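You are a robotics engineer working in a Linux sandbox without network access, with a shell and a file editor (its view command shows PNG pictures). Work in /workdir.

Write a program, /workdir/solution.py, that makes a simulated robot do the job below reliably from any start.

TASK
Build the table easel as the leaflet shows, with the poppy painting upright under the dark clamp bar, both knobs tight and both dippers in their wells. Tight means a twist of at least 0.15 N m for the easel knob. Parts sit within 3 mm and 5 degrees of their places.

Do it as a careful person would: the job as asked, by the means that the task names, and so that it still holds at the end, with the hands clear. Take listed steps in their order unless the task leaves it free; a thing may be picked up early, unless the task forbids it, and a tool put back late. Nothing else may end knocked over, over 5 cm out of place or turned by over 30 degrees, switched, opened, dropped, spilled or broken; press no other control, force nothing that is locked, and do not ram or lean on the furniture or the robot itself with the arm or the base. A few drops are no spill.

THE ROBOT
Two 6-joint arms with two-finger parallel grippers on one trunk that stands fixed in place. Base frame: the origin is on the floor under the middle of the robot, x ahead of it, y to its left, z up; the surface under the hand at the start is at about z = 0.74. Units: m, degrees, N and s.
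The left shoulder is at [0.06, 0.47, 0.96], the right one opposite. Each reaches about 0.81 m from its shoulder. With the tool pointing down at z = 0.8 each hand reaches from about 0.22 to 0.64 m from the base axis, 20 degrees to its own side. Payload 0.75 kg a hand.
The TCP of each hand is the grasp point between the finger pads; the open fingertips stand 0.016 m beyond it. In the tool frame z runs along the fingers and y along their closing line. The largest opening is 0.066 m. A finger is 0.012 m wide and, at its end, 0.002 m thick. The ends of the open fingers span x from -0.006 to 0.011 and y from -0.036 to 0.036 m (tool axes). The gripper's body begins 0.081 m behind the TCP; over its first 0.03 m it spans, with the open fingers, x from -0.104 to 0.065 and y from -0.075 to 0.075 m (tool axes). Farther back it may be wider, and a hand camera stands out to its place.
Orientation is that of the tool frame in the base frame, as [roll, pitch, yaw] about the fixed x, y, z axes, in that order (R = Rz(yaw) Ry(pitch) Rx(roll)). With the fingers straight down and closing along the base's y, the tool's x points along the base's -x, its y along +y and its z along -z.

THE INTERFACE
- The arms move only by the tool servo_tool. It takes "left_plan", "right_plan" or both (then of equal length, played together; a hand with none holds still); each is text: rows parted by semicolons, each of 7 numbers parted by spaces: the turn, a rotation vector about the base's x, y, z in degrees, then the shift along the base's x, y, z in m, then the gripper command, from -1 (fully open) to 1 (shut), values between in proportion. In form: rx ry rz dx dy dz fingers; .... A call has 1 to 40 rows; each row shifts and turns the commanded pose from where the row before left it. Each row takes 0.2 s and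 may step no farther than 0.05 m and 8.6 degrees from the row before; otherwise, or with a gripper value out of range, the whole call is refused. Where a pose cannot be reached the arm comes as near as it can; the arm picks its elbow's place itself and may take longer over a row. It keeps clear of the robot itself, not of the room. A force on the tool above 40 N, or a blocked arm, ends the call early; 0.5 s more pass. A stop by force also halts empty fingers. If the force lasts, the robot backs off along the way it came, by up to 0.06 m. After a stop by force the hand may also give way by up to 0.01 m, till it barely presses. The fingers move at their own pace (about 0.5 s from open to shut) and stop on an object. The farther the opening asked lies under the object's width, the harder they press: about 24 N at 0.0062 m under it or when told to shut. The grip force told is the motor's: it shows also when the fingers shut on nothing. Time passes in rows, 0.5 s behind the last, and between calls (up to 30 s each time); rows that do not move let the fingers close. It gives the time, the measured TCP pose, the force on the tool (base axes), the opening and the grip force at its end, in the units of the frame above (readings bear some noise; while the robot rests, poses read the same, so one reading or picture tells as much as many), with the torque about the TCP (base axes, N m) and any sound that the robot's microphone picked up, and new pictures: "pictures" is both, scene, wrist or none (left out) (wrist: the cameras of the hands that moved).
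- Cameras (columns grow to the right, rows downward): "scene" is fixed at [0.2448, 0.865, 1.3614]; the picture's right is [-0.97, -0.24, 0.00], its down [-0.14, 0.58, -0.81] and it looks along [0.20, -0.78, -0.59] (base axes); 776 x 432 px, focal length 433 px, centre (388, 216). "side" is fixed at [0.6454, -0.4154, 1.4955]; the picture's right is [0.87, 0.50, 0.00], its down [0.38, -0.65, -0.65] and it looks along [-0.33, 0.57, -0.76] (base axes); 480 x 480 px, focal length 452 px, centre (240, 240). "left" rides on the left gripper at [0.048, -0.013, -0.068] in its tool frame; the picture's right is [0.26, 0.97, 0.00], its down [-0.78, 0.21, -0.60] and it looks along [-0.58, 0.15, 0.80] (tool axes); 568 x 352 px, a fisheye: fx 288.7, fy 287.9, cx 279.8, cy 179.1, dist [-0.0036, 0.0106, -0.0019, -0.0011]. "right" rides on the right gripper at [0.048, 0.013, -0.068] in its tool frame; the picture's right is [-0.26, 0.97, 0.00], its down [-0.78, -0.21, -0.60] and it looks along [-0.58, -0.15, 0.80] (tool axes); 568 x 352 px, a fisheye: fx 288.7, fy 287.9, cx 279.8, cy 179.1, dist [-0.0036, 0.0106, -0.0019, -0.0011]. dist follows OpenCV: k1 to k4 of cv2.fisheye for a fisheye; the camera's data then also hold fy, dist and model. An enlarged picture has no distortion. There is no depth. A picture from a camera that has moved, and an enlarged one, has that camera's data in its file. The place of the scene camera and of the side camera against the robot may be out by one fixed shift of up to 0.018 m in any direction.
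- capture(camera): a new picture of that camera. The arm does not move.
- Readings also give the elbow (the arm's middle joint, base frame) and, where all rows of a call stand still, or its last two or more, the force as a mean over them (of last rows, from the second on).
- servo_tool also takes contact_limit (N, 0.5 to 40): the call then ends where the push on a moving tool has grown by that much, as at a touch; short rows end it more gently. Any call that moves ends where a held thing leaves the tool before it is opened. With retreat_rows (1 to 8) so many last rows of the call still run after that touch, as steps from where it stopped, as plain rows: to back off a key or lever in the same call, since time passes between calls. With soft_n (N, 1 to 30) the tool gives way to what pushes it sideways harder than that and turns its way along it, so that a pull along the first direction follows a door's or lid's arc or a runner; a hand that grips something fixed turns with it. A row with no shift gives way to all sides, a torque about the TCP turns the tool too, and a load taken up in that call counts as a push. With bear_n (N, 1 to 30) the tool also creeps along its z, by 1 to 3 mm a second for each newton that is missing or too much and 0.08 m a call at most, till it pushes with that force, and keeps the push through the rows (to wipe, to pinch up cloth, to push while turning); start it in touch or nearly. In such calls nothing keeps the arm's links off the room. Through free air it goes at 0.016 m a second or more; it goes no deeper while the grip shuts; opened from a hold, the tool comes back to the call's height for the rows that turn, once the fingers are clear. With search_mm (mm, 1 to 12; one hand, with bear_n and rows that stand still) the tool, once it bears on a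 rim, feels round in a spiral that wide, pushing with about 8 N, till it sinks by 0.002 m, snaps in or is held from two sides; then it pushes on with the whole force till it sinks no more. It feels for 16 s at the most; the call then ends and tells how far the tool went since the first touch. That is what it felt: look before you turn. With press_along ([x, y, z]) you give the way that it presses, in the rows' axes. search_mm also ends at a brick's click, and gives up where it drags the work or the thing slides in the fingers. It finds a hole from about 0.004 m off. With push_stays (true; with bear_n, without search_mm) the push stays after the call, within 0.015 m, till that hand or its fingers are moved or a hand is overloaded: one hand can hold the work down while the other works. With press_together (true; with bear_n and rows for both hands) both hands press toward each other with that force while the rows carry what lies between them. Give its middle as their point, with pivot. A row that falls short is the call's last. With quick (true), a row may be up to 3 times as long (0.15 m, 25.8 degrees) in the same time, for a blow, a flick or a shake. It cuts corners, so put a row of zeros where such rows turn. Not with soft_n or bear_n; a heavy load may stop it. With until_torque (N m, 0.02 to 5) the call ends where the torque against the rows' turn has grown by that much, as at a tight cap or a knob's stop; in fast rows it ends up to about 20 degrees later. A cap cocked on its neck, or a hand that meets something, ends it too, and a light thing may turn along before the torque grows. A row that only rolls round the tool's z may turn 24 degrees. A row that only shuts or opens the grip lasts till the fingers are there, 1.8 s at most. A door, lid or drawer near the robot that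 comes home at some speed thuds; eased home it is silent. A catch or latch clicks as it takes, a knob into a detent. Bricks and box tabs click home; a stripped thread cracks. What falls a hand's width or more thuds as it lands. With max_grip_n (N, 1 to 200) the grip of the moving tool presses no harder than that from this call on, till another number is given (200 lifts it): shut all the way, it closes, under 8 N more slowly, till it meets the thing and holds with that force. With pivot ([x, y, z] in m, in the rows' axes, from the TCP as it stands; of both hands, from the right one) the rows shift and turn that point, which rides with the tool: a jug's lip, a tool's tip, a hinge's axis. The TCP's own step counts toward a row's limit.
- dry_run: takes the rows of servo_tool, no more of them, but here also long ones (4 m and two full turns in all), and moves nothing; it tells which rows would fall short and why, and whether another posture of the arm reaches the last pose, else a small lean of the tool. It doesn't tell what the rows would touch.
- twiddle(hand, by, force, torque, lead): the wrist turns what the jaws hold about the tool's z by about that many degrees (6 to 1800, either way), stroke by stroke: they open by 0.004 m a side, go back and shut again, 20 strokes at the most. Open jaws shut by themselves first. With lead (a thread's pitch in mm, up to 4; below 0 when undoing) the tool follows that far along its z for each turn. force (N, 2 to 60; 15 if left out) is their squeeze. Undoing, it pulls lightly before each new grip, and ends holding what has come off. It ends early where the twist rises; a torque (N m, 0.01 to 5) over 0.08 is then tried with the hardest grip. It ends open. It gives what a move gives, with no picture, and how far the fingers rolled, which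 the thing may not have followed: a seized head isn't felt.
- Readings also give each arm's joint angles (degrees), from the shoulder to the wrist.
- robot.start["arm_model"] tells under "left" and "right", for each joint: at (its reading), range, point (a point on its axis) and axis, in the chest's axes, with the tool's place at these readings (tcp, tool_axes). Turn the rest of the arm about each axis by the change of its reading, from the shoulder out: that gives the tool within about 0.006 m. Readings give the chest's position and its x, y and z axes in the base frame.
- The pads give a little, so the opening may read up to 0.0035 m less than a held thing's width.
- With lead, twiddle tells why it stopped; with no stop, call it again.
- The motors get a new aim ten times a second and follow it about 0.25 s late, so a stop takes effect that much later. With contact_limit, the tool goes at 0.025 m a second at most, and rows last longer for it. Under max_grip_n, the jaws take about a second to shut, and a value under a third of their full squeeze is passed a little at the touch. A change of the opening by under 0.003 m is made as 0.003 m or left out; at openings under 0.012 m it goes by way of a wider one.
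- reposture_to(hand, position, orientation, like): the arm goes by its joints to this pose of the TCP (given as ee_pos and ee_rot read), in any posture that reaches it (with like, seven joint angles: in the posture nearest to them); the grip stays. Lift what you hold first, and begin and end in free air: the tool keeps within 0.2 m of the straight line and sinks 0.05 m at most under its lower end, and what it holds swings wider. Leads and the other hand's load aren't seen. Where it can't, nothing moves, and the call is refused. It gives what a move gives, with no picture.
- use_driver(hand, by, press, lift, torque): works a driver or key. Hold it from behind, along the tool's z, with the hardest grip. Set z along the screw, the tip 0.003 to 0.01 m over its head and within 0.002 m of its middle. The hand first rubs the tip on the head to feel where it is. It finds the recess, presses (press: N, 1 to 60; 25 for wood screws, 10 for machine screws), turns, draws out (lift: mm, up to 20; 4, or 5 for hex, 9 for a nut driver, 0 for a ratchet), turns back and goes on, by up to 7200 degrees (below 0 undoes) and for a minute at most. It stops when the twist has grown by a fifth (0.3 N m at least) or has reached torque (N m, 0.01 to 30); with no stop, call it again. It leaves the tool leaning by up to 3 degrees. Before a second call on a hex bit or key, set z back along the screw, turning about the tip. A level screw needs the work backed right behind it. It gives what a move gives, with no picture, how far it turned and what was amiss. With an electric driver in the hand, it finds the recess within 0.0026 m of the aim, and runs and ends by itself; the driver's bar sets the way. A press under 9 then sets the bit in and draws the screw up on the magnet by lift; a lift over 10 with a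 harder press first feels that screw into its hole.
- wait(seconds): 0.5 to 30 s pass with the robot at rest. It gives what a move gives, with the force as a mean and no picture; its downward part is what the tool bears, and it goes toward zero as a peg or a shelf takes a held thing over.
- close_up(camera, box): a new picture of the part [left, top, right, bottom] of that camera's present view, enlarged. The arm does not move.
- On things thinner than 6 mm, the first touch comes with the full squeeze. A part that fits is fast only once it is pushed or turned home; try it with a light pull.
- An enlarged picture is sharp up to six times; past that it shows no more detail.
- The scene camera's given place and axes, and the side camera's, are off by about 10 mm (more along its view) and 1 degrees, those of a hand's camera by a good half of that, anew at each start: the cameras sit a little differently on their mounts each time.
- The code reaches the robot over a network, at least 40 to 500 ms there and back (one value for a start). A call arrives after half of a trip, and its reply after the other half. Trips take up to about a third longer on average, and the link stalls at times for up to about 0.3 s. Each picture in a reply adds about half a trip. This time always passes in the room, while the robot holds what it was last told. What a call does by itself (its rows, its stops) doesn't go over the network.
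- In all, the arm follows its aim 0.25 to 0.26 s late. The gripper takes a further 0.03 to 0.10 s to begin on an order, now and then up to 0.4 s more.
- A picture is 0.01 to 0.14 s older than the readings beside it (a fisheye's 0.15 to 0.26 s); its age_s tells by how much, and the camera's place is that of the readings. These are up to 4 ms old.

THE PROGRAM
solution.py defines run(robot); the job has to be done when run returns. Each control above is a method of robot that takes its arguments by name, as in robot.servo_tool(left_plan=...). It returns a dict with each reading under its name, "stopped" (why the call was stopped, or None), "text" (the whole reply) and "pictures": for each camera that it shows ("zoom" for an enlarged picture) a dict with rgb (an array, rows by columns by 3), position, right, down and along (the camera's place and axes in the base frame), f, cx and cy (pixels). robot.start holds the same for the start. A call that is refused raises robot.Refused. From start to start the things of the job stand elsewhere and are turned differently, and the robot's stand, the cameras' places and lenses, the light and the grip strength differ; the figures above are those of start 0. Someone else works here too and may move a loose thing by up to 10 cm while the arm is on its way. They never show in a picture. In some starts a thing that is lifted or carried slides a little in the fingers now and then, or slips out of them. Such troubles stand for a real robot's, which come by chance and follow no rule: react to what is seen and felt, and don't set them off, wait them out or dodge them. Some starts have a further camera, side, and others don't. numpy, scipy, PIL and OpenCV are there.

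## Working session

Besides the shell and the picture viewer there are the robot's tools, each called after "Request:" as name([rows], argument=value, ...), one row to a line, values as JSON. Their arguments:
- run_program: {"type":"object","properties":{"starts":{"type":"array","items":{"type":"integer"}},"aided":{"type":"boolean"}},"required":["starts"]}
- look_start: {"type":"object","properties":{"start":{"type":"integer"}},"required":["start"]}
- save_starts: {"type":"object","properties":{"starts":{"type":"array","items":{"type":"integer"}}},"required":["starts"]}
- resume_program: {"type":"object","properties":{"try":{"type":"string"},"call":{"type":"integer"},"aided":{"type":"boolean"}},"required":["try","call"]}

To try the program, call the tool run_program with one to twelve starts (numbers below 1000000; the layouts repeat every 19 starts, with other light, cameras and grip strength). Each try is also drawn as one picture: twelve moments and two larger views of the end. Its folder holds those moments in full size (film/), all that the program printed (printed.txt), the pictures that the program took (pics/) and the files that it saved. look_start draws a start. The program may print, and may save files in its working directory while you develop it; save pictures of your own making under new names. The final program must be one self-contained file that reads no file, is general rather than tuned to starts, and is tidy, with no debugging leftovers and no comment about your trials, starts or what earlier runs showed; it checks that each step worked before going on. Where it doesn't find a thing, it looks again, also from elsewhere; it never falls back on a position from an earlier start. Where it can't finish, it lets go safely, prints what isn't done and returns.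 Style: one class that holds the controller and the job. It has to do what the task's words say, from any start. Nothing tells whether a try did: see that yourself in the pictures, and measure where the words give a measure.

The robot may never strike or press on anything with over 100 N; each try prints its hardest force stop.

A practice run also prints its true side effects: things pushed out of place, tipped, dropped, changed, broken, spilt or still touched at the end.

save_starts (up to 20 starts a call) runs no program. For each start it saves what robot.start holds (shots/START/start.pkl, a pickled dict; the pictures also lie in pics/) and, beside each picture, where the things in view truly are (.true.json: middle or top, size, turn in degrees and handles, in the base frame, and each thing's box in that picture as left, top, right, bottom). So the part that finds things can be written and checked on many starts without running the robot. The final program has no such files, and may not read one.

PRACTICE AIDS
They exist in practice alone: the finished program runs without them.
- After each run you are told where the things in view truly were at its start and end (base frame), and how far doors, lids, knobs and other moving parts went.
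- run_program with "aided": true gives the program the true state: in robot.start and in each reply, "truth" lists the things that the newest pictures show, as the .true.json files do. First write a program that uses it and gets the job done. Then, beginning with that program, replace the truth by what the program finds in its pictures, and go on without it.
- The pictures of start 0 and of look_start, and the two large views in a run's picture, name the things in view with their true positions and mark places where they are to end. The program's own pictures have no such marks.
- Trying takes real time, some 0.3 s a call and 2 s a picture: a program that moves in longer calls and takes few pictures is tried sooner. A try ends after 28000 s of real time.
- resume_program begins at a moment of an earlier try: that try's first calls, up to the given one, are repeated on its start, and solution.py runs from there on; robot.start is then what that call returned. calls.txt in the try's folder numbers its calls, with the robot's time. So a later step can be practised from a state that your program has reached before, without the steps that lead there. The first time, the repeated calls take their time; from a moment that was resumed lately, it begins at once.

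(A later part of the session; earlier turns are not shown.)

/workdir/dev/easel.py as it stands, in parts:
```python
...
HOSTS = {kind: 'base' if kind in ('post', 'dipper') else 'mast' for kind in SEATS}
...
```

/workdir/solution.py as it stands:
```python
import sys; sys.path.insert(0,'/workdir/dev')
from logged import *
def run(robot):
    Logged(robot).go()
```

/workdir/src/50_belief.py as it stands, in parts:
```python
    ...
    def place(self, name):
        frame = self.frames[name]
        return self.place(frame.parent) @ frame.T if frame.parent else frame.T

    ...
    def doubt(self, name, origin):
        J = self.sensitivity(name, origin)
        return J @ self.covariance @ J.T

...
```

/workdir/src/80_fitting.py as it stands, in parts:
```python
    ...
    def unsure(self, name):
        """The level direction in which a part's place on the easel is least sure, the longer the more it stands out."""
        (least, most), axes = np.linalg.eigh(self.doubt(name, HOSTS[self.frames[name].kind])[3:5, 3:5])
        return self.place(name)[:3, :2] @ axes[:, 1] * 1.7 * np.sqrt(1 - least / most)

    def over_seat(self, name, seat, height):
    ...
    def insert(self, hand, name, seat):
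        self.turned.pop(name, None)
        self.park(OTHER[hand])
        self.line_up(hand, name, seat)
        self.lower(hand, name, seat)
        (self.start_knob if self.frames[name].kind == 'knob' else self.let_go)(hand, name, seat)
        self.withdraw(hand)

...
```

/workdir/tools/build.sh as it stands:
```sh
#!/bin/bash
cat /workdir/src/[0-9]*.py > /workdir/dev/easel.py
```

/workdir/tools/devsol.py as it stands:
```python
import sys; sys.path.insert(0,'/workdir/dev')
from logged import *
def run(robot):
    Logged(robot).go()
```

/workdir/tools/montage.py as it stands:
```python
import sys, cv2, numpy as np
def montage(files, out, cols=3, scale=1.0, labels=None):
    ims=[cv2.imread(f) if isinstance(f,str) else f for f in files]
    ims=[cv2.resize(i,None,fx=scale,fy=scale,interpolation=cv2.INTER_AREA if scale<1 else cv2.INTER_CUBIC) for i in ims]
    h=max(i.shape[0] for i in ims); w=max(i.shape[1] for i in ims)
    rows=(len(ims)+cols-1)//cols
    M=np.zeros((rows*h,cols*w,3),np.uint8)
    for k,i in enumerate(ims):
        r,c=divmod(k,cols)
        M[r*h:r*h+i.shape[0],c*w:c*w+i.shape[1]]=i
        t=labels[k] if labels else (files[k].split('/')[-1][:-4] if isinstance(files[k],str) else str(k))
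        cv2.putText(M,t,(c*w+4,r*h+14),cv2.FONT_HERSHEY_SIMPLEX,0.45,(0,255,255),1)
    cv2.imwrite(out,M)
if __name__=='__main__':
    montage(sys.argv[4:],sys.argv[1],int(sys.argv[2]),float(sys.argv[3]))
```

```bash
cd /workdir; python3 - <<'E'
import sys; sys.path.insert(0,'tools'); from sub import sub
sub('80_fitting.py','''        """The level direction in which a part's place on the easel is least sure, the longer the more it stands out."""
        (least, most), axes = np.linalg.eigh(self.doubt(name, HOSTS[self.frames[name].kind])[3:5, 3:5])
        return self.place(name)[:3, :2] @ axes[:, 1] * 1.7 * np.sqrt(1 - least / most)
''','''        """The level direction in which a part's place on the easel is least sure, the longer the more it stands out."""
        variances, axes = np.linalg.eigh(self.doubt(name, HOSTS[self.frames[name].kind])[3:5, 3:5])
        return self.place(name)[:3, :2] @ axes[:, 1] * min(2.5 * np.ptp(np.sqrt(variances)), 1.7)
''')
E
tools/build.sh; for f in 025_start17 025_start9 027_start7 033_start54 033_start55 050_start81 033_start42 033_start45 044_start58; do echo "--- $f"; grep -B7 -A3 -m1 "slipped" runs/$f/printed.txt | cut -c1-170; done; for f in 053_start78 053_start88; do echo "--- $f"; grep -B7 -A3 -m1 "slipped" runs/$f/log.txt | cut -c1-170; done
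```

```text
--- 025_start17
[364]   inspect False [14.39  9.01  5.83 23.18 34.09  8.88]
setback: the painting and its place could not be seen together
[368]   load True [ 12.91 -39.81   2.14 -40.38   0.53  50.01]
[371]   load False [ 12.91 -39.81   2.14 -40.38   0.53  50.01]
[374]   inspect False [ 7.6   7.54  1.31 18.77 19.76  8.34]
[377]   inspect False [ 7.6   7.54  1.31 18.77 19.76  8.34]
  !! call 378 servo_tool stopped in row 11 (right hand): the held thing left the tool; the commanded pose is now the measured one ['heard: thud']
setback: the painting slipped out of the fingers
[388] lost painting 1
[388] pick {'name': 'painting', 'hand': 'right', 'skew': '26', 'twin': '0', 'grip': '83', 'ease': 0.48, 'merit': 1.78} [ -4.     0.   145.39] [ 0.17 -0.   -0.98]
setback: the painting is not where it was seen
--- 025_start9
== s3 call 283 t=502 cpu=106
[283] STEP 4 painting
[283] pick {'name': 'painting', 'hand': 'right', 'skew': '0', 'twin': '0', 'grip': '230', 'ease': 1.37, 'merit': 1.37} [105.29  -0.   141.9 ] [-0.87  0.   -0.5 ]
[295]   closed [ 0.1   0.01 -0.08  0.7  -0.39 -1.45] 3.0
[298]   load True [ 0.69 -9.88  0.92 -8.41  0.74  5.39]
[298] handover right
  !! call 299 servo_tool stopped in row 9 (right hand): the held thing left the tool; the commanded pose is now the measured one []
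setback: the painting slipped out of the fingers
[304] lost painting 1
[304] pick {'name': 'painting', 'hand': 'right', 'skew': '0', 'twin': '0', 'grip': '143', 'ease': 1.36, 'merit': 1.46} [ 36.7  -0.  140.4] [-0.87  0.   -0.5 ]
[319]   closed [ 0.01 -0.11 -0.02  1.05  0.78 -0.6 ] 3.0
--- 027_start7
[336]   inspect True [0.51 0.36 0.3  0.31 0.38 0.8 ]
[336]   seated True [ 0.4  0.  -0.  -0.2  0.1  0. ]
== s8 call 336 t=651 cpu=164
[336] STEP 9 fitting the painting
[336] pick painting right skew -18 merit 2.06 [ 31.  -0. 147.] [ 0.34  0.   -0.94]
[349]   closed [17.92  0.16  0.13 -0.1   3.54  0.53] 6.7
  !! call 350 servo_tool stopped in row 10 (right hand): the held thing left the tool; the commanded pose is now the measured one []
Setback: the painting slipped out of the fingers
[359]    unregistered scene 359
[365]    unregistered side 365
[365] search ['right board', 'painting', 'dipper 1', 'dipper 2']
--- 033_start54
[298]   seated True [ 0.2  0.1  0.2  0.4 -0.1  0.3]
== s8 call 298 t=508 cpu=170
[298] STEP 9 fitting the painting
[298] pick painting right skew -26 merit 0.04 [  5.  -0. 145.] [-0.34  0.   -0.94]
[306]       settle right True 4 made good 5.6 [ 0.2  0.2 -0.2  1.3 -0.8  0.6]
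[317]   closed [26.2 -0.1 -0.3  0.7  3.9  0.4] [25.2  0.2  0.4  0.7  3.9 -0.3] 13.3 marks 22
  !! call 318 servo_tool stopped in row 13 (right hand): the held thing left the tool; the commanded pose is now the measured one []
Setback: the painting slipped out of the fingers
[328]    unregistered scene 328
[334] search ['painting', 'clamp bar', 'dipper 1']
[334]    found painting 0.10  [ 670. -341.  823.] up [ 0. -0.  1.] yaw -75 6
--- 033_start55
[304]   seated True [ 0.2  0.1  0.1 -0.3 -0.   0.2]
== s8 call 304 t=546 cpu=165
[304] STEP 9 fitting the painting
[304] pick painting right skew 26 merit 1.72 [ -4.   0. 145.] [ 0.17 -0.   -0.98]
[316]       settle right True 5 made good 7.1 [ 0.  -0.   0.1 -0.3 -0.8 -1.3]
[321]   closed [-26.    0.1  -0.1   0.3  -3.6   2.3] [-25.3  -0.   -1.1  -0.8  -3.1   3.6] 9.6 marks None
  !! call 322 servo_tool stopped in row 13 (right hand): the held thing left the tool; the commanded pose is now the measured one []
Setback: the painting slipped out of the fingers
[338] search ['painting', 'dipper 1']
[338]    found painting 0.10  [ 629. -298.  824.] up [ 0.  0. -1.] yaw 101 6
[352]    found painting 0.09  [ 629. -298.  824.] up [ 0. -0. -1.] yaw 101 10
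--- 050_start81
Setback: the fingers missed the painting
Setback: the painting slipped out of the fingers
Setback: the painting was not found
Setback: the painting was not found
Setback: the painting was not found
--- 033_start42
[396]   seated True [ 0.3  0.4 -0.1 -0.3 -0.   1.3]
== s9 call 396 t=692 cpu=175
[396] STEP 10 fitting the clamp bar
[396] pick clamp bar right skew 0 merit 2.90 [-6. -4. 17.] [ 0.34 -0.   -0.94]
[404]       settle right True 3 made good 5.5 [-0.2  0.1 -0.  -0.6 -0.   3.3]
[414]   closed [ 0.2 -0.2  0.2  0.8 -0.9 -2. ] [-0.4  0.1  0.1  0.7 -0.3 -2.5] 39.3 marks 23
  !! call 415 servo_tool stopped in row 13 (right hand): the held thing left the tool; the commanded pose is now the measured one []
Setback: the clamp bar slipped out of the fingers
[425]    unregistered scene 425
[431] search ['clamp bar']
[431]    found clamp bar 0.63  [ 500. -286.  772.] up [0. 0. 1.] yaw -97 6
--- 033_start45
[435]    found dipper 1 0.68  [ 331. -338.  769.] up [0. 0. 1.] yaw 108 6
[452] searched; lost set()
[452] pick clamp bar right skew 0 merit 2.41 [-27.  -4.  17.] [ 0.34 -0.   -0.94]
[461]       settle right True 5 made good 9.5 [ 0.4 -0.4  0.1 -1.3 -2.5 -1.6]
[467]       settle right True 4 made good 6.8 [-0.   0.1  0.1 -0.3 -0.3 -0.8]
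[470]   closed [ 0.  -0.1 -0.1  0.3  0.3  0.8] [-0.3 -0.3 -0.1  0.6 -0.1  0.9] 39.4 marks 38
  !! call 471 servo_tool stopped in row 13 (right hand): the held thing left the tool; the commanded pose is now the measured one []
Setback: the clamp bar slipped out of the fingers
[486] search ['clamp bar']
[486]    found clamp bar 0.23  [ 761. -253.  751.] up [ 0.   -0.21  0.98] yaw -49 6
[500]    found clamp bar 0.36  [ 487. -250.  772.] up [0. 0. 1.] yaw -71 10
--- 044_start58
[446]    found clamp bar 0.57  [ 579. -148.  772.] up [0. 0. 1.] yaw -96 6
[446]    found dipper 1 0.66  [433. -89. 769.] up [0. 0. 1.] yaw 36 6
[446]    found dipper 2 0.69  [ 424. -178.  769.] up [0. 0. 1.] yaw -124 6
[460] searched; lost set()
[460] pick clamp bar right skew 0 merit 1.20 [64. -4. 19.] [-0.5  -0.   -0.87]
[471]   closed [ 0.2  0.1 -0.2 -0.9  0.5 -0.2] [ 0.1  0.2 -0.7 -0.8 -0.1 -0.9] 39.3 marks 68
  !! call 472 servo_tool stopped in row 13 (right hand): the held thing left the tool; the commanded pose is now the measured one []
Setback: the clamp bar slipped out of the fingers
[487] search ['clamp bar']
[487]    found clamp bar 0.56  [ 578. -150.  772.] up [0. 0. 1.] yaw -95 6
[502] searched; lost set()
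--- 053_start78
[53] STEP 4 clearing the knob 2 away
== s4 call 53 t=120 cpu=67
[53] STEP 5 standing the base
[53] site [454. 145.] 0 [-63.6, -15.9, -12.2, -25.3, -12.6, -13.8, -25.2, -14.6, -15.0, -25.0, -14.2, -14.7, -17.0, -13.3, -14.0] cpu 137
[53] pick base left skew 0 merit 2.74 [-75. -27.  22.] [ 0. -0. -1.]
[65]   closed [-0.1  0.5 -0.1  0.9 -0.4 -0.1] [-0.5  0.8 -0.   0.7  0.1 -0.5] 31.7 marks 55
  !! call 66 servo_tool stopped in row 13 (left hand): the held thing left the tool; the commanded pose is now the measured one []
Setback: the base slipped out of the fingers
[81] search ['base']
[81]    found base 0.77  [547. 123. 774.] up [0. 0. 1.] yaw -94 6
[95] searched; lost set()
--- 053_start88
== s9 call 401 t=671 cpu=177
[401] STEP 10 fitting the clamp bar
[401] pick clamp bar right skew 0 merit 2.89 [ 2. -4. 19.] [ 0.17  0.   -0.98]
[414]   closed [ 0.3  0.1 -0.  -0.6  0.1  0.1] [ 0.4 -0.2  0.2 -1.3 -0.  -1.2] 39.2 marks 36
[417]   load kept [ 0.4 -0.2  0.2 -1.3 -0.  -1.2] blur 2.0 39.2
[420]   load kept [ 0.4 -0.2  0.2 -1.3 -0.  -1.2] blur 2.3 39.2
  !! call 422 servo_tool stopped in row 10 (right hand): the held thing left the tool; the commanded pose is now the measured one ['heard: thud']
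Setback: the clamp bar slipped out of the fingers
[437] search ['clamp bar']
[437]    found clamp bar 0.63 askew [ 483. -299.  767.] up [ 0.11 -0.04  0.99] yaw -108 5
[451] searched; lost set()
```

```bash
cd /workdir; for f in 033_start54 033_start55 050_start81 027_start7 054_start90 025_start17; do ls runs/$f/film | tail -1; done; python3 tools/montage.py view/m.png 3 0.75 $(for f in 033_start54 033_start55 050_start81 027_start7 054_start90 025_start17; do echo runs/$f/film/$(ls runs/$f/film | tail -1); done)
```

```text
11_1265s.png
11_1284s.png
11_2135s.png
11_1910s.png
11_788s.png
11_844s.png
```

View /workdir/view/m.png

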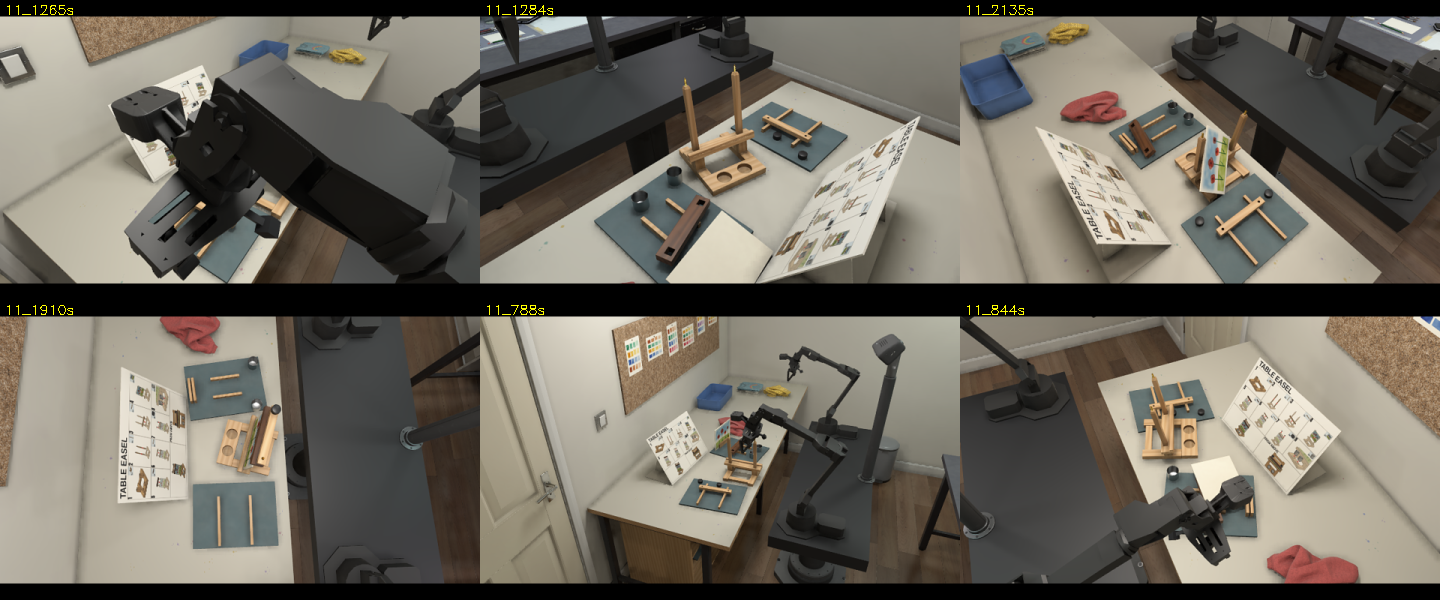

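```bash
cd /workdir; tools/build.sh; cp tools/devsol.py solution.py; python3 -c "
import sys; sys.path.insert(0,'dev'); import logged"
```

```text
(no output)
```

Request:
run_program(starts=[136,137,138,139,140,141,142,143,144,145,148,151], aided=true)

```text
start 136: the program ran to its end; ended at 2505 s after 1106 calls; force stops 0; side effects: none; picture: runs/058_start136/film.png
truly, at the start (base frame, m): easel base middle [0.57, 0.044, 0.773], turned 93.0 degrees; easel post middle [0.518, 0.404, 0.773], turned -93.0 degrees; water dipper middle [0.38, -0.173, 0.769], turned -87.0 degrees; easel post middle [0.515, 0.354, 0.773], turned -93.0 degrees; water dipper middle [0.377, -0.065, 0.76], turned 44.0 degrees; easel ledge middle [0.455, -0.215, 0.776], turned -87.0 degrees; poppy painting middle [0.632, -0.207, 0.824], turned -87.0 degrees; easel clamp bar middle [0.533, -0.211, 0.771], turned -87.0 degrees; easel head rail middle [0.511, 0.294, 0.772], turned -3.0 degrees; easel knob middle [0.471, 0.178, 0.754], turned 22.0 degrees; easel knob middle [0.617, 0.22, 0.758], turned -93.0 degrees; easel parts board middle [0.497, -0.213, 0.759], turned -87.0 degrees; easel parts board middle [0.512, 0.314, 0.752], turned -93.0 degrees
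truly, at the end (base frame, m): easel base middle [0.435, 0.048, 0.773], turned 30.0 degrees; easel post middle [0.485, 0.112, 0.896], turned -60.0 degrees; water dipper middle [0.38, -0.173, 0.769], turned -87.0 degrees; easel post middle [0.355, 0.037, 0.896], turned -60.0 degrees; water dipper middle [0.368, -0.314, 0.769], turned -79.0 degrees; easel ledge middle [0.431, 0.056, 0.815], turned 30.0 degrees; poppy painting middle [0.425, 0.064, 0.893], turned 30.0 degrees; easel clamp bar middle [0.416, 0.083, 0.971], turned 30.0 degrees; easel head rail middle [0.41, 0.095, 1.011], turned 30.0 degrees; easel knob middle [0.5, -0.004, 0.762], turned 80.0 degrees; easel knob middle [0.617, 0.22, 0.758], turned -93.0 degrees
the knob 2 is not where it was seen | the knob 2 is not where it was seen | the knob 2 is not where it was seen | the knob 2 is not where it was seen | the knob 2 is not where it was seen | the knob 2 is not where it was seen | NOT DONE fitting the knob

start 137: the program ran to its end; ended at 1894 s after 1029 calls; force stops 0; side effects: none; picture: runs/058_start137/film.png
truly, at the start (base frame, m): easel base middle [0.476, 0.006, 0.773], turned -95.0 degrees; easel post middle [0.455, 0.345, 0.773], turned -90.0 degrees; water dipper middle [0.545, -0.3, 0.769], turned -83.0 degrees; easel post middle [0.455, 0.295, 0.773], turned -90.0 degrees; water dipper middle [0.342, -0.278, 0.769], turned -99.0 degrees; easel ledge middle [0.411, -0.271, 0.776], turned -97.0 degrees; poppy painting middle [0.587, -0.292, 0.824], turned -97.0 degrees; easel clamp bar middle [0.489, -0.28, 0.771], turned -97.0 degrees; easel head rail middle [0.455, 0.235, 0.772], turned 0.0 degrees; easel knob middle [0.388, 0.141, 0.758],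 turned 106.0 degrees; easel knob middle [0.565, 0.167, 0.758], turned -90.0 degrees; easel parts board middle [0.455, 0.255, 0.752], turned -90.0 degrees; easel parts board middle [0.453, -0.276, 0.759], turned -97.0 degrees
truly, at the end (base frame, m): easel base middle [0.357, -0.037, 0.773], turned 90.0 degrees; easel post middle [0.326, 0.037, 0.896], turned -180.0 degrees; water dipper middle [0.545, -0.3, 0.769], turned -83.0 degrees; easel post middle [0.327, -0.112, 0.896], turned -180.0 degrees; water dipper middle [0.342, -0.278, 0.769], turned -99.0 degrees; easel ledge middle [0.349, -0.038, 0.815], turned 90.0 degrees; poppy painting middle [0.339, -0.037, 0.893], turned 90.0 degrees; easel clamp bar middle [0.317, -0.038, 0.971], turned 90.0 degrees; easel head rail middle [0.304, -0.037, 1.011], turned -90.0 degrees; easel knob middle [0.328, 0.332, 0.758], turned -83.0 degrees; easel knob middle [0.302, -0.113, 1.026], turned -158.0 degrees
the grip on the knob 2 cannot be changed for one that seats it | the knob 2 and its place could not be seen together | the knob 2 and its place could not be seen together | the knob 2 caught on its way down | the knob 2 and its place could not be seen together | the knob 2 and its place could not be seen together | NOT DONE fitting the knob

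start 138: the program ran to its end; ended at 2128 s after 1193 calls; force stops 0; side effects: none; picture: runs/058_start138/film.png
truly, at the start (base frame, m): easel base middle [0.57, 0.032, 0.773], turned -92.0 degrees; easel post middle [0.505, 0.395, 0.773], turned -90.0 degrees; water dipper middle [0.382, -0.166, 0.769], turned 64.0 degrees; easel post middle [0.505, 0.345, 0.773], turned -90.0 degrees; water dipper middle [0.396, -0.263, 0.769], turned -86.0 degrees; easel ledge middle [0.466, -0.213, 0.776], turned -86.0 degrees; poppy painting middle [0.643, -0.202, 0.824], turned -86.0 degrees; easel clamp bar middle [0.587, -0.195, 0.765], turned -98.0 degrees; easel head rail middle [0.505, 0.285, 0.772], turned 0.0 degrees; easel knob middle [0.387, 0.157, 0.749], turned -68.0 degrees; easel knob middle [0.615, 0.217, 0.758], turned -90.0 degrees; easel parts board middle [0.505, 0.305, 0.752], turned -90.0 degrees; easel parts board middle [0.508, -0.211, 0.759], turned -86.0 degrees
truly, at the end (base frame, m): easel base middle [0.45, 0.075, 0.773], turned 0.0 degrees; easel post middle [0.525, 0.106, 0.896], turned -90.0 degrees; water dipper middle [0.416, 0.002, 0.769], turned 26.0 degrees; easel post middle [0.376, 0.106, 0.896], turned 180.0 degrees; water dipper middle [0.486, 0.002, 0.769], turned -145.0 degrees; easel ledge middle [0.451, 0.084, 0.815], turned 0.0 degrees; poppy painting middle [0.45, 0.093, 0.893], turned 0.0 degrees; easel clamp bar middle [0.451, 0.115, 0.971], turned 0.0 degrees; easel head rail middle [0.45, 0.127, 1.011], turned -1.0 degrees; easel knob middle [0.376, 0.13, 1.026], turned -49.0 degrees; easel knob middle [0.525, 0.13, 1.026], turned -33.0 degrees
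ALL DONE

start 139: the program ran to its end; ended at 2134 s after 1260 calls; force stops 0; side effects: none; picture: runs/058_start139/film.png
truly, at the start (base frame, m): easel base middle [0.53, 0.017, 0.773], turned -100.0 degrees; easel post middle [0.507, 0.356, 0.773], turned -88.0 degrees; water dipper middle [0.393, -0.149, 0.769], turned 20.0 degrees; easel post middle [0.509, 0.306, 0.773], turned -88.0 degrees; water dipper middle [0.377, -0.281, 0.769], turned -96.0 degrees; easel ledge middle [0.454, -0.243, 0.776], turned -96.0 degrees; poppy painting middle [0.63, -0.261, 0.824], turned -96.0 degrees; easel clamp bar middle [0.555, -0.278, 0.769], turned 87.0 degrees; easel head rail middle [0.51, 0.246, 0.772], turned 2.0 degrees; easel knob middle [0.538, 0.187, 0.758], turned -155.0 degrees; easel knob middle [0.623, 0.181, 0.758], turned -88.0 degrees; easel parts board middle [0.51, 0.266, 0.752], turned -88.0 degrees; easel parts board middle [0.496, -0.248, 0.759], turned -96.0 degrees
truly, at the end (base frame, m): easel base middle [0.403, -0.002, 0.773], turned -90.0 degrees; easel post middle [0.433, 0.073, 0.896], turned -180.0 degrees; water dipper middle [0.329, 0.032, 0.769], turned -35.0 degrees; easel post middle [0.434, -0.077, 0.896], turned -180.0 degrees; water dipper middle [0.329, -0.037, 0.769], turned 69.0 degrees; easel ledge middle [0.411, -0.002, 0.815], turned -90.0 degrees; poppy painting middle [0.421, 0.002, 0.893], turned -90.0 degrees; easel clamp bar middle [0.443, -0.002, 0.971], turned -90.0 degrees; easel head rail middle [0.456, -0.001, 1.011], turned -90.0 degrees; easel knob middle [0.458, -0.076, 1.026], turned -156.0 degrees; easel knob middle [0.457, 0.073, 1.026], turned -67.0 degrees
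the painting caught on its way down | ALL DONE

start 140: the program ran to its end; ended at 1738 s after 1005 calls; force stops 0; side effects: none; picture: runs/058_start140/film.png
truly, at the start (base frame, m): easel base middle [0.482, 0.009, 0.773], turned 99.0 degrees; easel post middle [0.455, 0.345, 0.773], turned -90.0 degrees; water dipper middle [0.341, -0.151, 0.769], turned 15.0 degrees; easel post middle [0.455, 0.295, 0.773], turned -90.0 degrees; water dipper middle [0.326, -0.337, 0.769], turned 88.0 degrees; easel ledge middle [0.413, -0.255, 0.776], turned -90.0 degrees; poppy painting middle [0.59, -0.255, 0.824], turned -90.0 degrees; easel clamp bar middle [0.491, -0.255, 0.771], turned -90.0 degrees; easel head rail middle [0.455, 0.235, 0.772], turned 0.0 degrees; easel knob middle [0.335, 0.124, 0.754], turned 93.0 degrees; easel knob middle [0.565, 0.167, 0.758], turned -90.0 degrees; easel parts board middle [0.455, -0.255, 0.759], turned -90.0 degrees; easel parts board middle [0.455, 0.255, 0.752], turned -90.0 degrees; easel leaflet middle [0.731, -0.018, 0.873], turned -90.0 degrees
truly, at the end (base frame, m): easel base middle [0.37, -0.014, 0.773], turned 90.0 degrees; easel post middle [0.34, 0.06, 0.896], turned -180.0 degrees; water dipper middle [0.445, 0.022, 0.769], turned 29.0 degrees; easel post middle [0.34, -0.089, 0.896], turned -180.0 degrees; water dipper middle [0.444, -0.049, 0.769], turned -36.0 degrees; easel ledge middle [0.362, -0.014, 0.815], turned 90.0 degrees; poppy painting middle [0.352, -0.016, 0.893], turned 90.0 degrees; easel clamp bar middle [0.33, -0.015, 0.971], turned 90.0 degrees; easel head rail middle [0.317, -0.014, 1.011], turned -90.0 degrees; easel knob middle [0.316, -0.089, 1.026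], turned -40.0 degrees; easel knob middle [0.315, 0.06, 1.026], turned -140.0 degrees
ALL DONE

start 141: the program ran to its end; ended at 1901 s after 1122 calls; force stops 0; side effects: none; picture: runs/058_start141/film.png
truly, at the start (base frame, m): easel base middle [0.473, 0.043, 0.773], turned -89.0 degrees; easel post middle [0.415, 0.436, 0.773], turned -91.0 degrees; water dipper middle [0.291, -0.11, 0.769], turned 129.0 degrees; easel post middle [0.414, 0.386, 0.773], turned -91.0 degrees; water dipper middle [0.304, -0.203, 0.769], turned 99.0 degrees; easel ledge middle [0.369, -0.214, 0.776], turned -89.0 degrees; poppy painting middle [0.546, -0.212, 0.824], turned -89.0 degrees; easel clamp bar middle [0.447, -0.213, 0.771], turned -89.0 degrees; easel head rail middle [0.413, 0.326, 0.772], turned -1.0 degrees; easel knob middle [0.428, 0.174, 0.749], turned 68.0 degrees; easel knob middle [0.522, 0.256, 0.758], turned -91.0 degrees; easel parts board middle [0.413, 0.346, 0.752], turned -91.0 degrees; easel parts board middle [0.411, -0.214, 0.759], turned -89.0 degrees
truly, at the end (base frame, m): easel base middle [0.357, 0.057, 0.773], turned 46.0 degrees; easel post middle [0.283, 0.024, 0.896], turned -134.0 degrees; water dipper middle [0.386, -0.019, 0.769], turned -117.0 degrees; easel post middle [0.387, 0.132, 0.896], turned 136.0 degrees; water dipper middle [0.434, 0.032, 0.769], turned -133.0 degrees; easel ledge middle [0.351, 0.062, 0.815], turned 46.0 degrees; poppy painting middle [0.346, 0.071, 0.893], turned 46.0 degrees; easel clamp bar middle [0.328, 0.085, 0.971], turned 46.0 degrees; easel head rail middle [0.319, 0.094, 1.01], turned -134.0 degrees; easel knob middle [0.266, 0.042, 1.026], turned -177.0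 degrees; easel knob middle [0.369, 0.148, 1.026], turned -43.0 degrees
the painting did not sit right | ALL DONE

start 142: the program ran to its end; ended at 1964 s after 1050 calls; force stops 0; side effects: none; picture: runs/058_start142/film.png
truly, at the start (base frame, m): easel base middle [0.504, 0.117, 0.773], turned -91.0 degrees; easel post middle [0.505, 0.459, 0.773], turned -88.0 degrees; water dipper middle [0.398, -0.099, 0.769], turned -97.0 degrees; easel post middle [0.507, 0.409, 0.773], turned -88.0 degrees; water dipper middle [0.412, -0.038, 0.769], turned -20.0 degrees; easel ledge middle [0.465, -0.152, 0.776], turned -97.0 degrees; poppy painting middle [0.641, -0.173, 0.824], turned -97.0 degrees; easel clamp bar middle [0.591, -0.124, 0.76], turned -84.0 degrees; easel head rail middle [0.51, 0.349, 0.772], turned 2.0 degrees; easel knob middle [0.515, 0.27, 0.758], turned -119.0 degrees; easel knob middle [0.622, 0.285, 0.758], turned -88.0 degrees; easel parts board middle [0.509, 0.369, 0.752], turned -88.0 degrees; easel parts board middle [0.507, -0.157, 0.759], turned -97.0 degrees
truly, at the end (base frame, m): easel base middle [0.447, 0.104, 0.773], turned -1.0 degrees; easel post middle [0.373, 0.135, 0.896], turned 179.0 degrees; water dipper middle [0.413, 0.03, 0.769], turned -30.0 degrees; easel post middle [0.522, 0.133, 0.896], turned 179.0 degrees; water dipper middle [0.482, 0.03, 0.769], turned -73.0 degrees; easel ledge middle [0.448, 0.112, 0.815], turned 0.0 degrees; poppy painting middle [0.446, 0.122, 0.893], turned 0.0 degrees; easel clamp bar middle [0.448, 0.144, 0.971], turned 0.0 degrees; easel head rail middle [0.448, 0.156, 1.011], turned 180.0 degrees; easel knob middle [0.522, 0.158, 1.026],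 turned -92.0 degrees; easel knob middle [0.374, 0.159, 1.026], turned -19.0 degrees
ALL DONE

start 143: the program ran to its end; ended at 2555 s after 1237 calls; force stops 0; side effects: none; picture: runs/058_start143/film.png
truly, at the start (base frame, m): easel base middle [0.502, -0.088, 0.773], turned -93.0 degrees; easel post middle [0.46, 0.306, 0.773], turned -89.0 degrees; water dipper middle [0.327, -0.276, 0.769], turned 1.0 degrees; easel post middle [0.461, 0.256, 0.773], turned -89.0 degrees; water dipper middle [0.346, -0.385, 0.769], turned -86.0 degrees; easel ledge middle [0.416, -0.334, 0.776], turned -86.0 degrees; poppy painting middle [0.592, -0.321, 0.824], turned -86.0 degrees; easel clamp bar middle [0.493, -0.328, 0.771], turned -86.0 degrees; easel head rail middle [0.462, 0.196, 0.772], turned 1.0 degrees; easel knob middle [0.493, 0.108, 0.758], turned 118.0 degrees; easel knob middle [0.573, 0.13, 0.758], turned -89.0 degrees; easel parts board middle [0.457, -0.331, 0.759], turned -86.0 degrees; easel parts board middle [0.462, 0.216, 0.752], turned -89.0 degrees; red painting shirt middle [0.612, -0.587, 0.762], its own corners (two of the hem, then the upper outer ends) [[0.592, -0.629, 0.741], [0.626, -0.594, 0.762], [0.545, -0.671, 0.743], [0.686, -0.619, 0.741]], the middle of its top edge [0.534, -0.487, 0.744], 24% lying open; easel leaflet middle [0.753, -0.138, 0.873], turned -92.0 degrees
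truly, at the end (base frame, m): easel base middle [0.397, -0.057, 0.773], turned 62.0 degrees; easel post middle [0.405, 0.023, 0.896], turned -118.0 degrees; water dipper middle [0.478, -0.061, 0.769], turned -36.0 degrees; easel post middle [0.334, -0.108, 0.896], turned 152.0 degrees; water dipper middle [0.346, -0.367, 0.769], turned 94.0 degrees; easel ledge middle [0.389, -0.053, 0.815], turned 61.0 degrees; poppy painting middle [0.381, -0.049, 0.893], turned 61.0 degrees; easel clamp bar middle [0.361, -0.038, 0.971], turned 62.0 degrees; easel head rail middle [0.35, -0.032, 1.011], turned -118.0 degrees; easel knob middle [0.384, 0.034, 1.026], turned 107.0 degrees; easel knob middle [0.313, -0.096, 1.026], turned -137.0 degrees
the dipper 1 could not be lined up | the dipper 1 caught on its way down | the grip on the dipper 1 cannot be changed for one that seats it | the grip on the dipper 1 cannot be changed for one that seats it | the grip on the dipper 1 cannot be changed for one that seats it | the grip on the dipper 1 cannot be changed for one that seats it | NOT DONE fitting the dipper

start 144: the program ran to its end; ended at 1912 s after 1062 calls; force stops 0; side effects: none; picture: runs/058_start144/film.png
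truly, at the start (base frame, m): easel base middle [0.45, 0.095, 0.773], turned -92.0 degrees; easel post middle [0.389, 0.451, 0.773], turned -85.0 degrees; water dipper middle [0.289, -0.127, 0.769], turned -85.0 degrees; easel post middle [0.394, 0.401, 0.773], turned -85.0 degrees; water dipper middle [0.297, -0.217, 0.769], turned -85.0 degrees; easel ledge middle [0.366, -0.165, 0.776], turned -85.0 degrees; poppy painting middle [0.542, -0.15, 0.824], turned -85.0 degrees; easel clamp bar middle [0.444, -0.159, 0.771], turned -85.0 degrees; easel head rail middle [0.399, 0.342, 0.772], turned 5.0 degrees; easel knob middle [0.41, 0.272, 0.758], turned 39.0 degrees; easel knob middle [0.519, 0.3, 0.758], turned -159.0 degrees; easel parts board middle [0.408, -0.162, 0.759], turned -85.0 degrees; easel parts board middle [0.397, 0.361, 0.752], turned -85.0 degrees
truly, at the end (base frame, m): easel base middle [0.304, 0.062, 0.773], turned -90.0 degrees; easel post middle [0.335, 0.137, 0.896], turned 180.0 degrees; water dipper middle [0.23, 0.098, 0.769], turned -6.0 degrees; easel post middle [0.335, -0.012, 0.896], turned 180.0 degrees; water dipper middle [0.23, 0.028, 0.769], turned 74.0 degrees; easel ledge middle [0.313, 0.063, 0.815], turned -90.0 degrees; poppy painting middle [0.321, 0.064, 0.893], turned -90.0 degrees; easel clamp bar middle [0.344, 0.062, 0.971], turned -90.0 degrees; easel head rail middle [0.356, 0.063, 1.011], turned 89.0 degrees; easel knob middle [0.359, -0.012, 1.026], turned 75.0 degrees; easel knob middle [0.359, 0.137, 1.026], turned 107.0 degrees; easel parts board middle [0.397, 0.361, 0.752], turned -85.0 degrees
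ALL DONE

start 145: the program ran to its end; ended at 1821 s after 1021 calls; force stops 0; side effects: none; picture: runs/058_start145/film.png
truly, at the start (base frame, m): easel base middle [0.409, -0.049, 0.773], turned -93.0 degrees; easel post middle [0.409, 0.295, 0.773], turned -89.0 degrees; water dipper middle [0.29, -0.26, 0.769], turned -90.0 degrees; easel post middle [0.409, 0.245, 0.773], turned -89.0 degrees; water dipper middle [0.281, -0.389, 0.769], turned -167.0 degrees; easel ledge middle [0.363, -0.305, 0.776], turned -90.0 degrees; poppy painting middle [0.54, -0.305, 0.824], turned -90.0 degrees; easel clamp bar middle [0.459, -0.297, 0.771], turned -63.0 degrees; easel head rail middle [0.41, 0.185, 0.772], turned 1.0 degrees; easel knob middle [0.395, 0.103, 0.758], turned 30.0 degrees; easel knob middle [0.521, 0.118, 0.758], turned -89.0 degrees; easel parts board middle [0.405, -0.305, 0.759], turned -90.0 degrees; easel parts board middle [0.409, 0.205, 0.752], turned -89.0 degrees; red painting shirt middle [0.562, -0.587, 0.762], its own corners (two of the hem, then the upper outer ends) [[0.542, -0.629, 0.741], [0.576, -0.594, 0.762], [0.495, -0.671, 0.743], [0.636, -0.619, 0.741]], the middle of its top edge [0.484, -0.487, 0.744], 24% lying open; easel leaflet middle [0.721, -0.104, 0.873], turned -82.0 degrees
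truly, at the end (base frame, m): easel base middle [0.364, -0.048, 0.773], turned 76.0 degrees; easel post middle [0.316, -0.113, 0.896], turned 166.0 degrees; water dipper middle [0.427, -0.1, 0.769], turned -149.0 degrees; easel post middle [0.352, 0.032, 0.897], turned 166.0 degrees; water dipper middle [0.445, -0.031, 0.769], turned 61.0 degrees; easel ledge middle [0.356, -0.046, 0.815], turned 76.0 degrees; poppy painting middle [0.346, -0.043, 0.893], turned 76.0 degrees; easel clamp bar middle [0.325, -0.039, 0.971], turned 76.0 degrees; easel head rail middle [0.312, -0.036, 1.011], turned -104.0 degrees; easel knob middle [0.293, -0.108, 1.026], turned 56.0 degrees; easel knob middle [0.328, 0.037, 1.027], turned -91.0 degrees
ALL DONE

start 148: the program ran to its end; ended at 2530 s after 1203 calls; force stops 2, the hardest at 40 N; side effects: none; picture: runs/058_start148/film.png
truly, at the start (base frame, m): easel base middle [0.578, 0.0, 0.773], turned -4.0 degrees; easel post middle [0.508, 0.346, 0.773], turned -88.0 degrees; water dipper middle [0.402, -0.171, 0.769], turned 44.0 degrees; easel post middle [0.51, 0.296, 0.773], turned -88.0 degrees; water dipper middle [0.392, -0.328, 0.769], turned -174.0 degrees; easel ledge middle [0.477, -0.279, 0.776], turned -91.0 degrees; poppy painting middle [0.654, -0.282, 0.824], turned -91.0 degrees; easel clamp bar middle [0.555, -0.281, 0.771], turned -91.0 degrees; easel head rail middle [0.512, 0.236, 0.772], turned 2.0 degrees; easel knob middle [0.388, 0.124, 0.755], turned -165.0 degrees; easel knob middle [0.624, 0.172, 0.758], turned -88.0 degrees; easel parts board middle [0.519, -0.28, 0.759], turned -91.0 degrees; easel parts board middle [0.511, 0.256, 0.752], turned -88.0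 degrees
truly, at the end (base frame, m): easel base middle [0.456, -0.025, 0.773], turned 76.0 degrees; easel post middle [0.444, 0.055, 0.896], turned 166.0 degrees; water dipper middle [0.536, -0.008, 0.769], turned 28.0 degrees; easel post middle [0.409, -0.09, 0.896], turned 166.0 degrees; water dipper middle [0.52, -0.076, 0.769], turned -39.0 degrees; easel ledge middle [0.448, -0.023, 0.815], turned 76.0 degrees; poppy painting middle [0.438, -0.02, 0.893], turned 76.0 degrees; easel clamp bar middle [0.417, -0.015, 0.971], turned 76.0 degrees; easel head rail middle [0.405, -0.012, 1.011], turned -104.0 degrees; easel knob middle [0.42, 0.06, 1.027], turned -52.0 degrees; easel knob middle [0.385, -0.084, 1.026], turned -143.0 degrees
the right arm found no clear way | the painting did not sit right | ALL DONE

start 151: the program ran to its end; ended at 2208 s after 991 calls; force stops 0; side effects: none; picture: runs/058_start151/film.png
truly, at the start (base frame, m): easel base middle [0.421, 0.155, 0.773], turned -100.0 degrees; easel post middle [0.389, 0.534, 0.773], turned -82.0 degrees; water dipper middle [0.285, -0.01, 0.769], turned -177.0 degrees; easel post middle [0.396, 0.484, 0.773], turned -82.0 degrees; water dipper middle [0.286, -0.09, 0.769], turned -48.0 degrees; easel ledge middle [0.361, -0.102, 0.776], turned -94.0 degrees; poppy painting middle [0.538, -0.115, 0.824], turned -94.0 degrees; easel clamp bar middle [0.439, -0.108, 0.771], turned -94.0 degrees; easel head rail middle [0.404, 0.425, 0.772], turned 8.0 degrees; easel knob middle [0.479, 0.355, 0.758], turned -86.0 degrees; easel knob middle [0.523, 0.373, 0.758], turned -82.0 degrees; easel parts board middle [0.403, -0.105, 0.759], turned -94.0 degrees; easel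 parts board middle [0.401, 0.445, 0.752], turned -82.0 degrees; easel leaflet middle [0.73, 0.154, 0.873], turned -84.0 degrees
truly, at the end (base frame, m): easel base middle [0.304, 0.191, 0.773], turned -91.0 degrees; easel post middle [0.335, 0.266, 0.896], turned 180.0 degrees; water dipper middle [0.231, 0.227, 0.769], turned 106.0 degrees; easel post middle [0.333, 0.116, 0.896], turned 180.0 degrees; water dipper middle [0.229, 0.156, 0.769], turned 36.0 degrees; easel ledge middle [0.312, 0.191, 0.815], turned -91.0 degrees; poppy painting middle [0.322, 0.193, 0.893], turned -91.0 degrees; easel clamp bar middle [0.344, 0.19, 0.971], turned -91.0 degrees; easel head rail middle [0.356, 0.191, 1.011], turned 89.0 degrees; easel knob middle [0.359, 0.265, 1.026], turned 11.0 degrees; easel knob middle [0.358, 0.116, 1.026], turned -12.0 degrees; easel parts board middle [0.401, 0.445, 0.752], turned -82.0 degrees
ALL DONE
```

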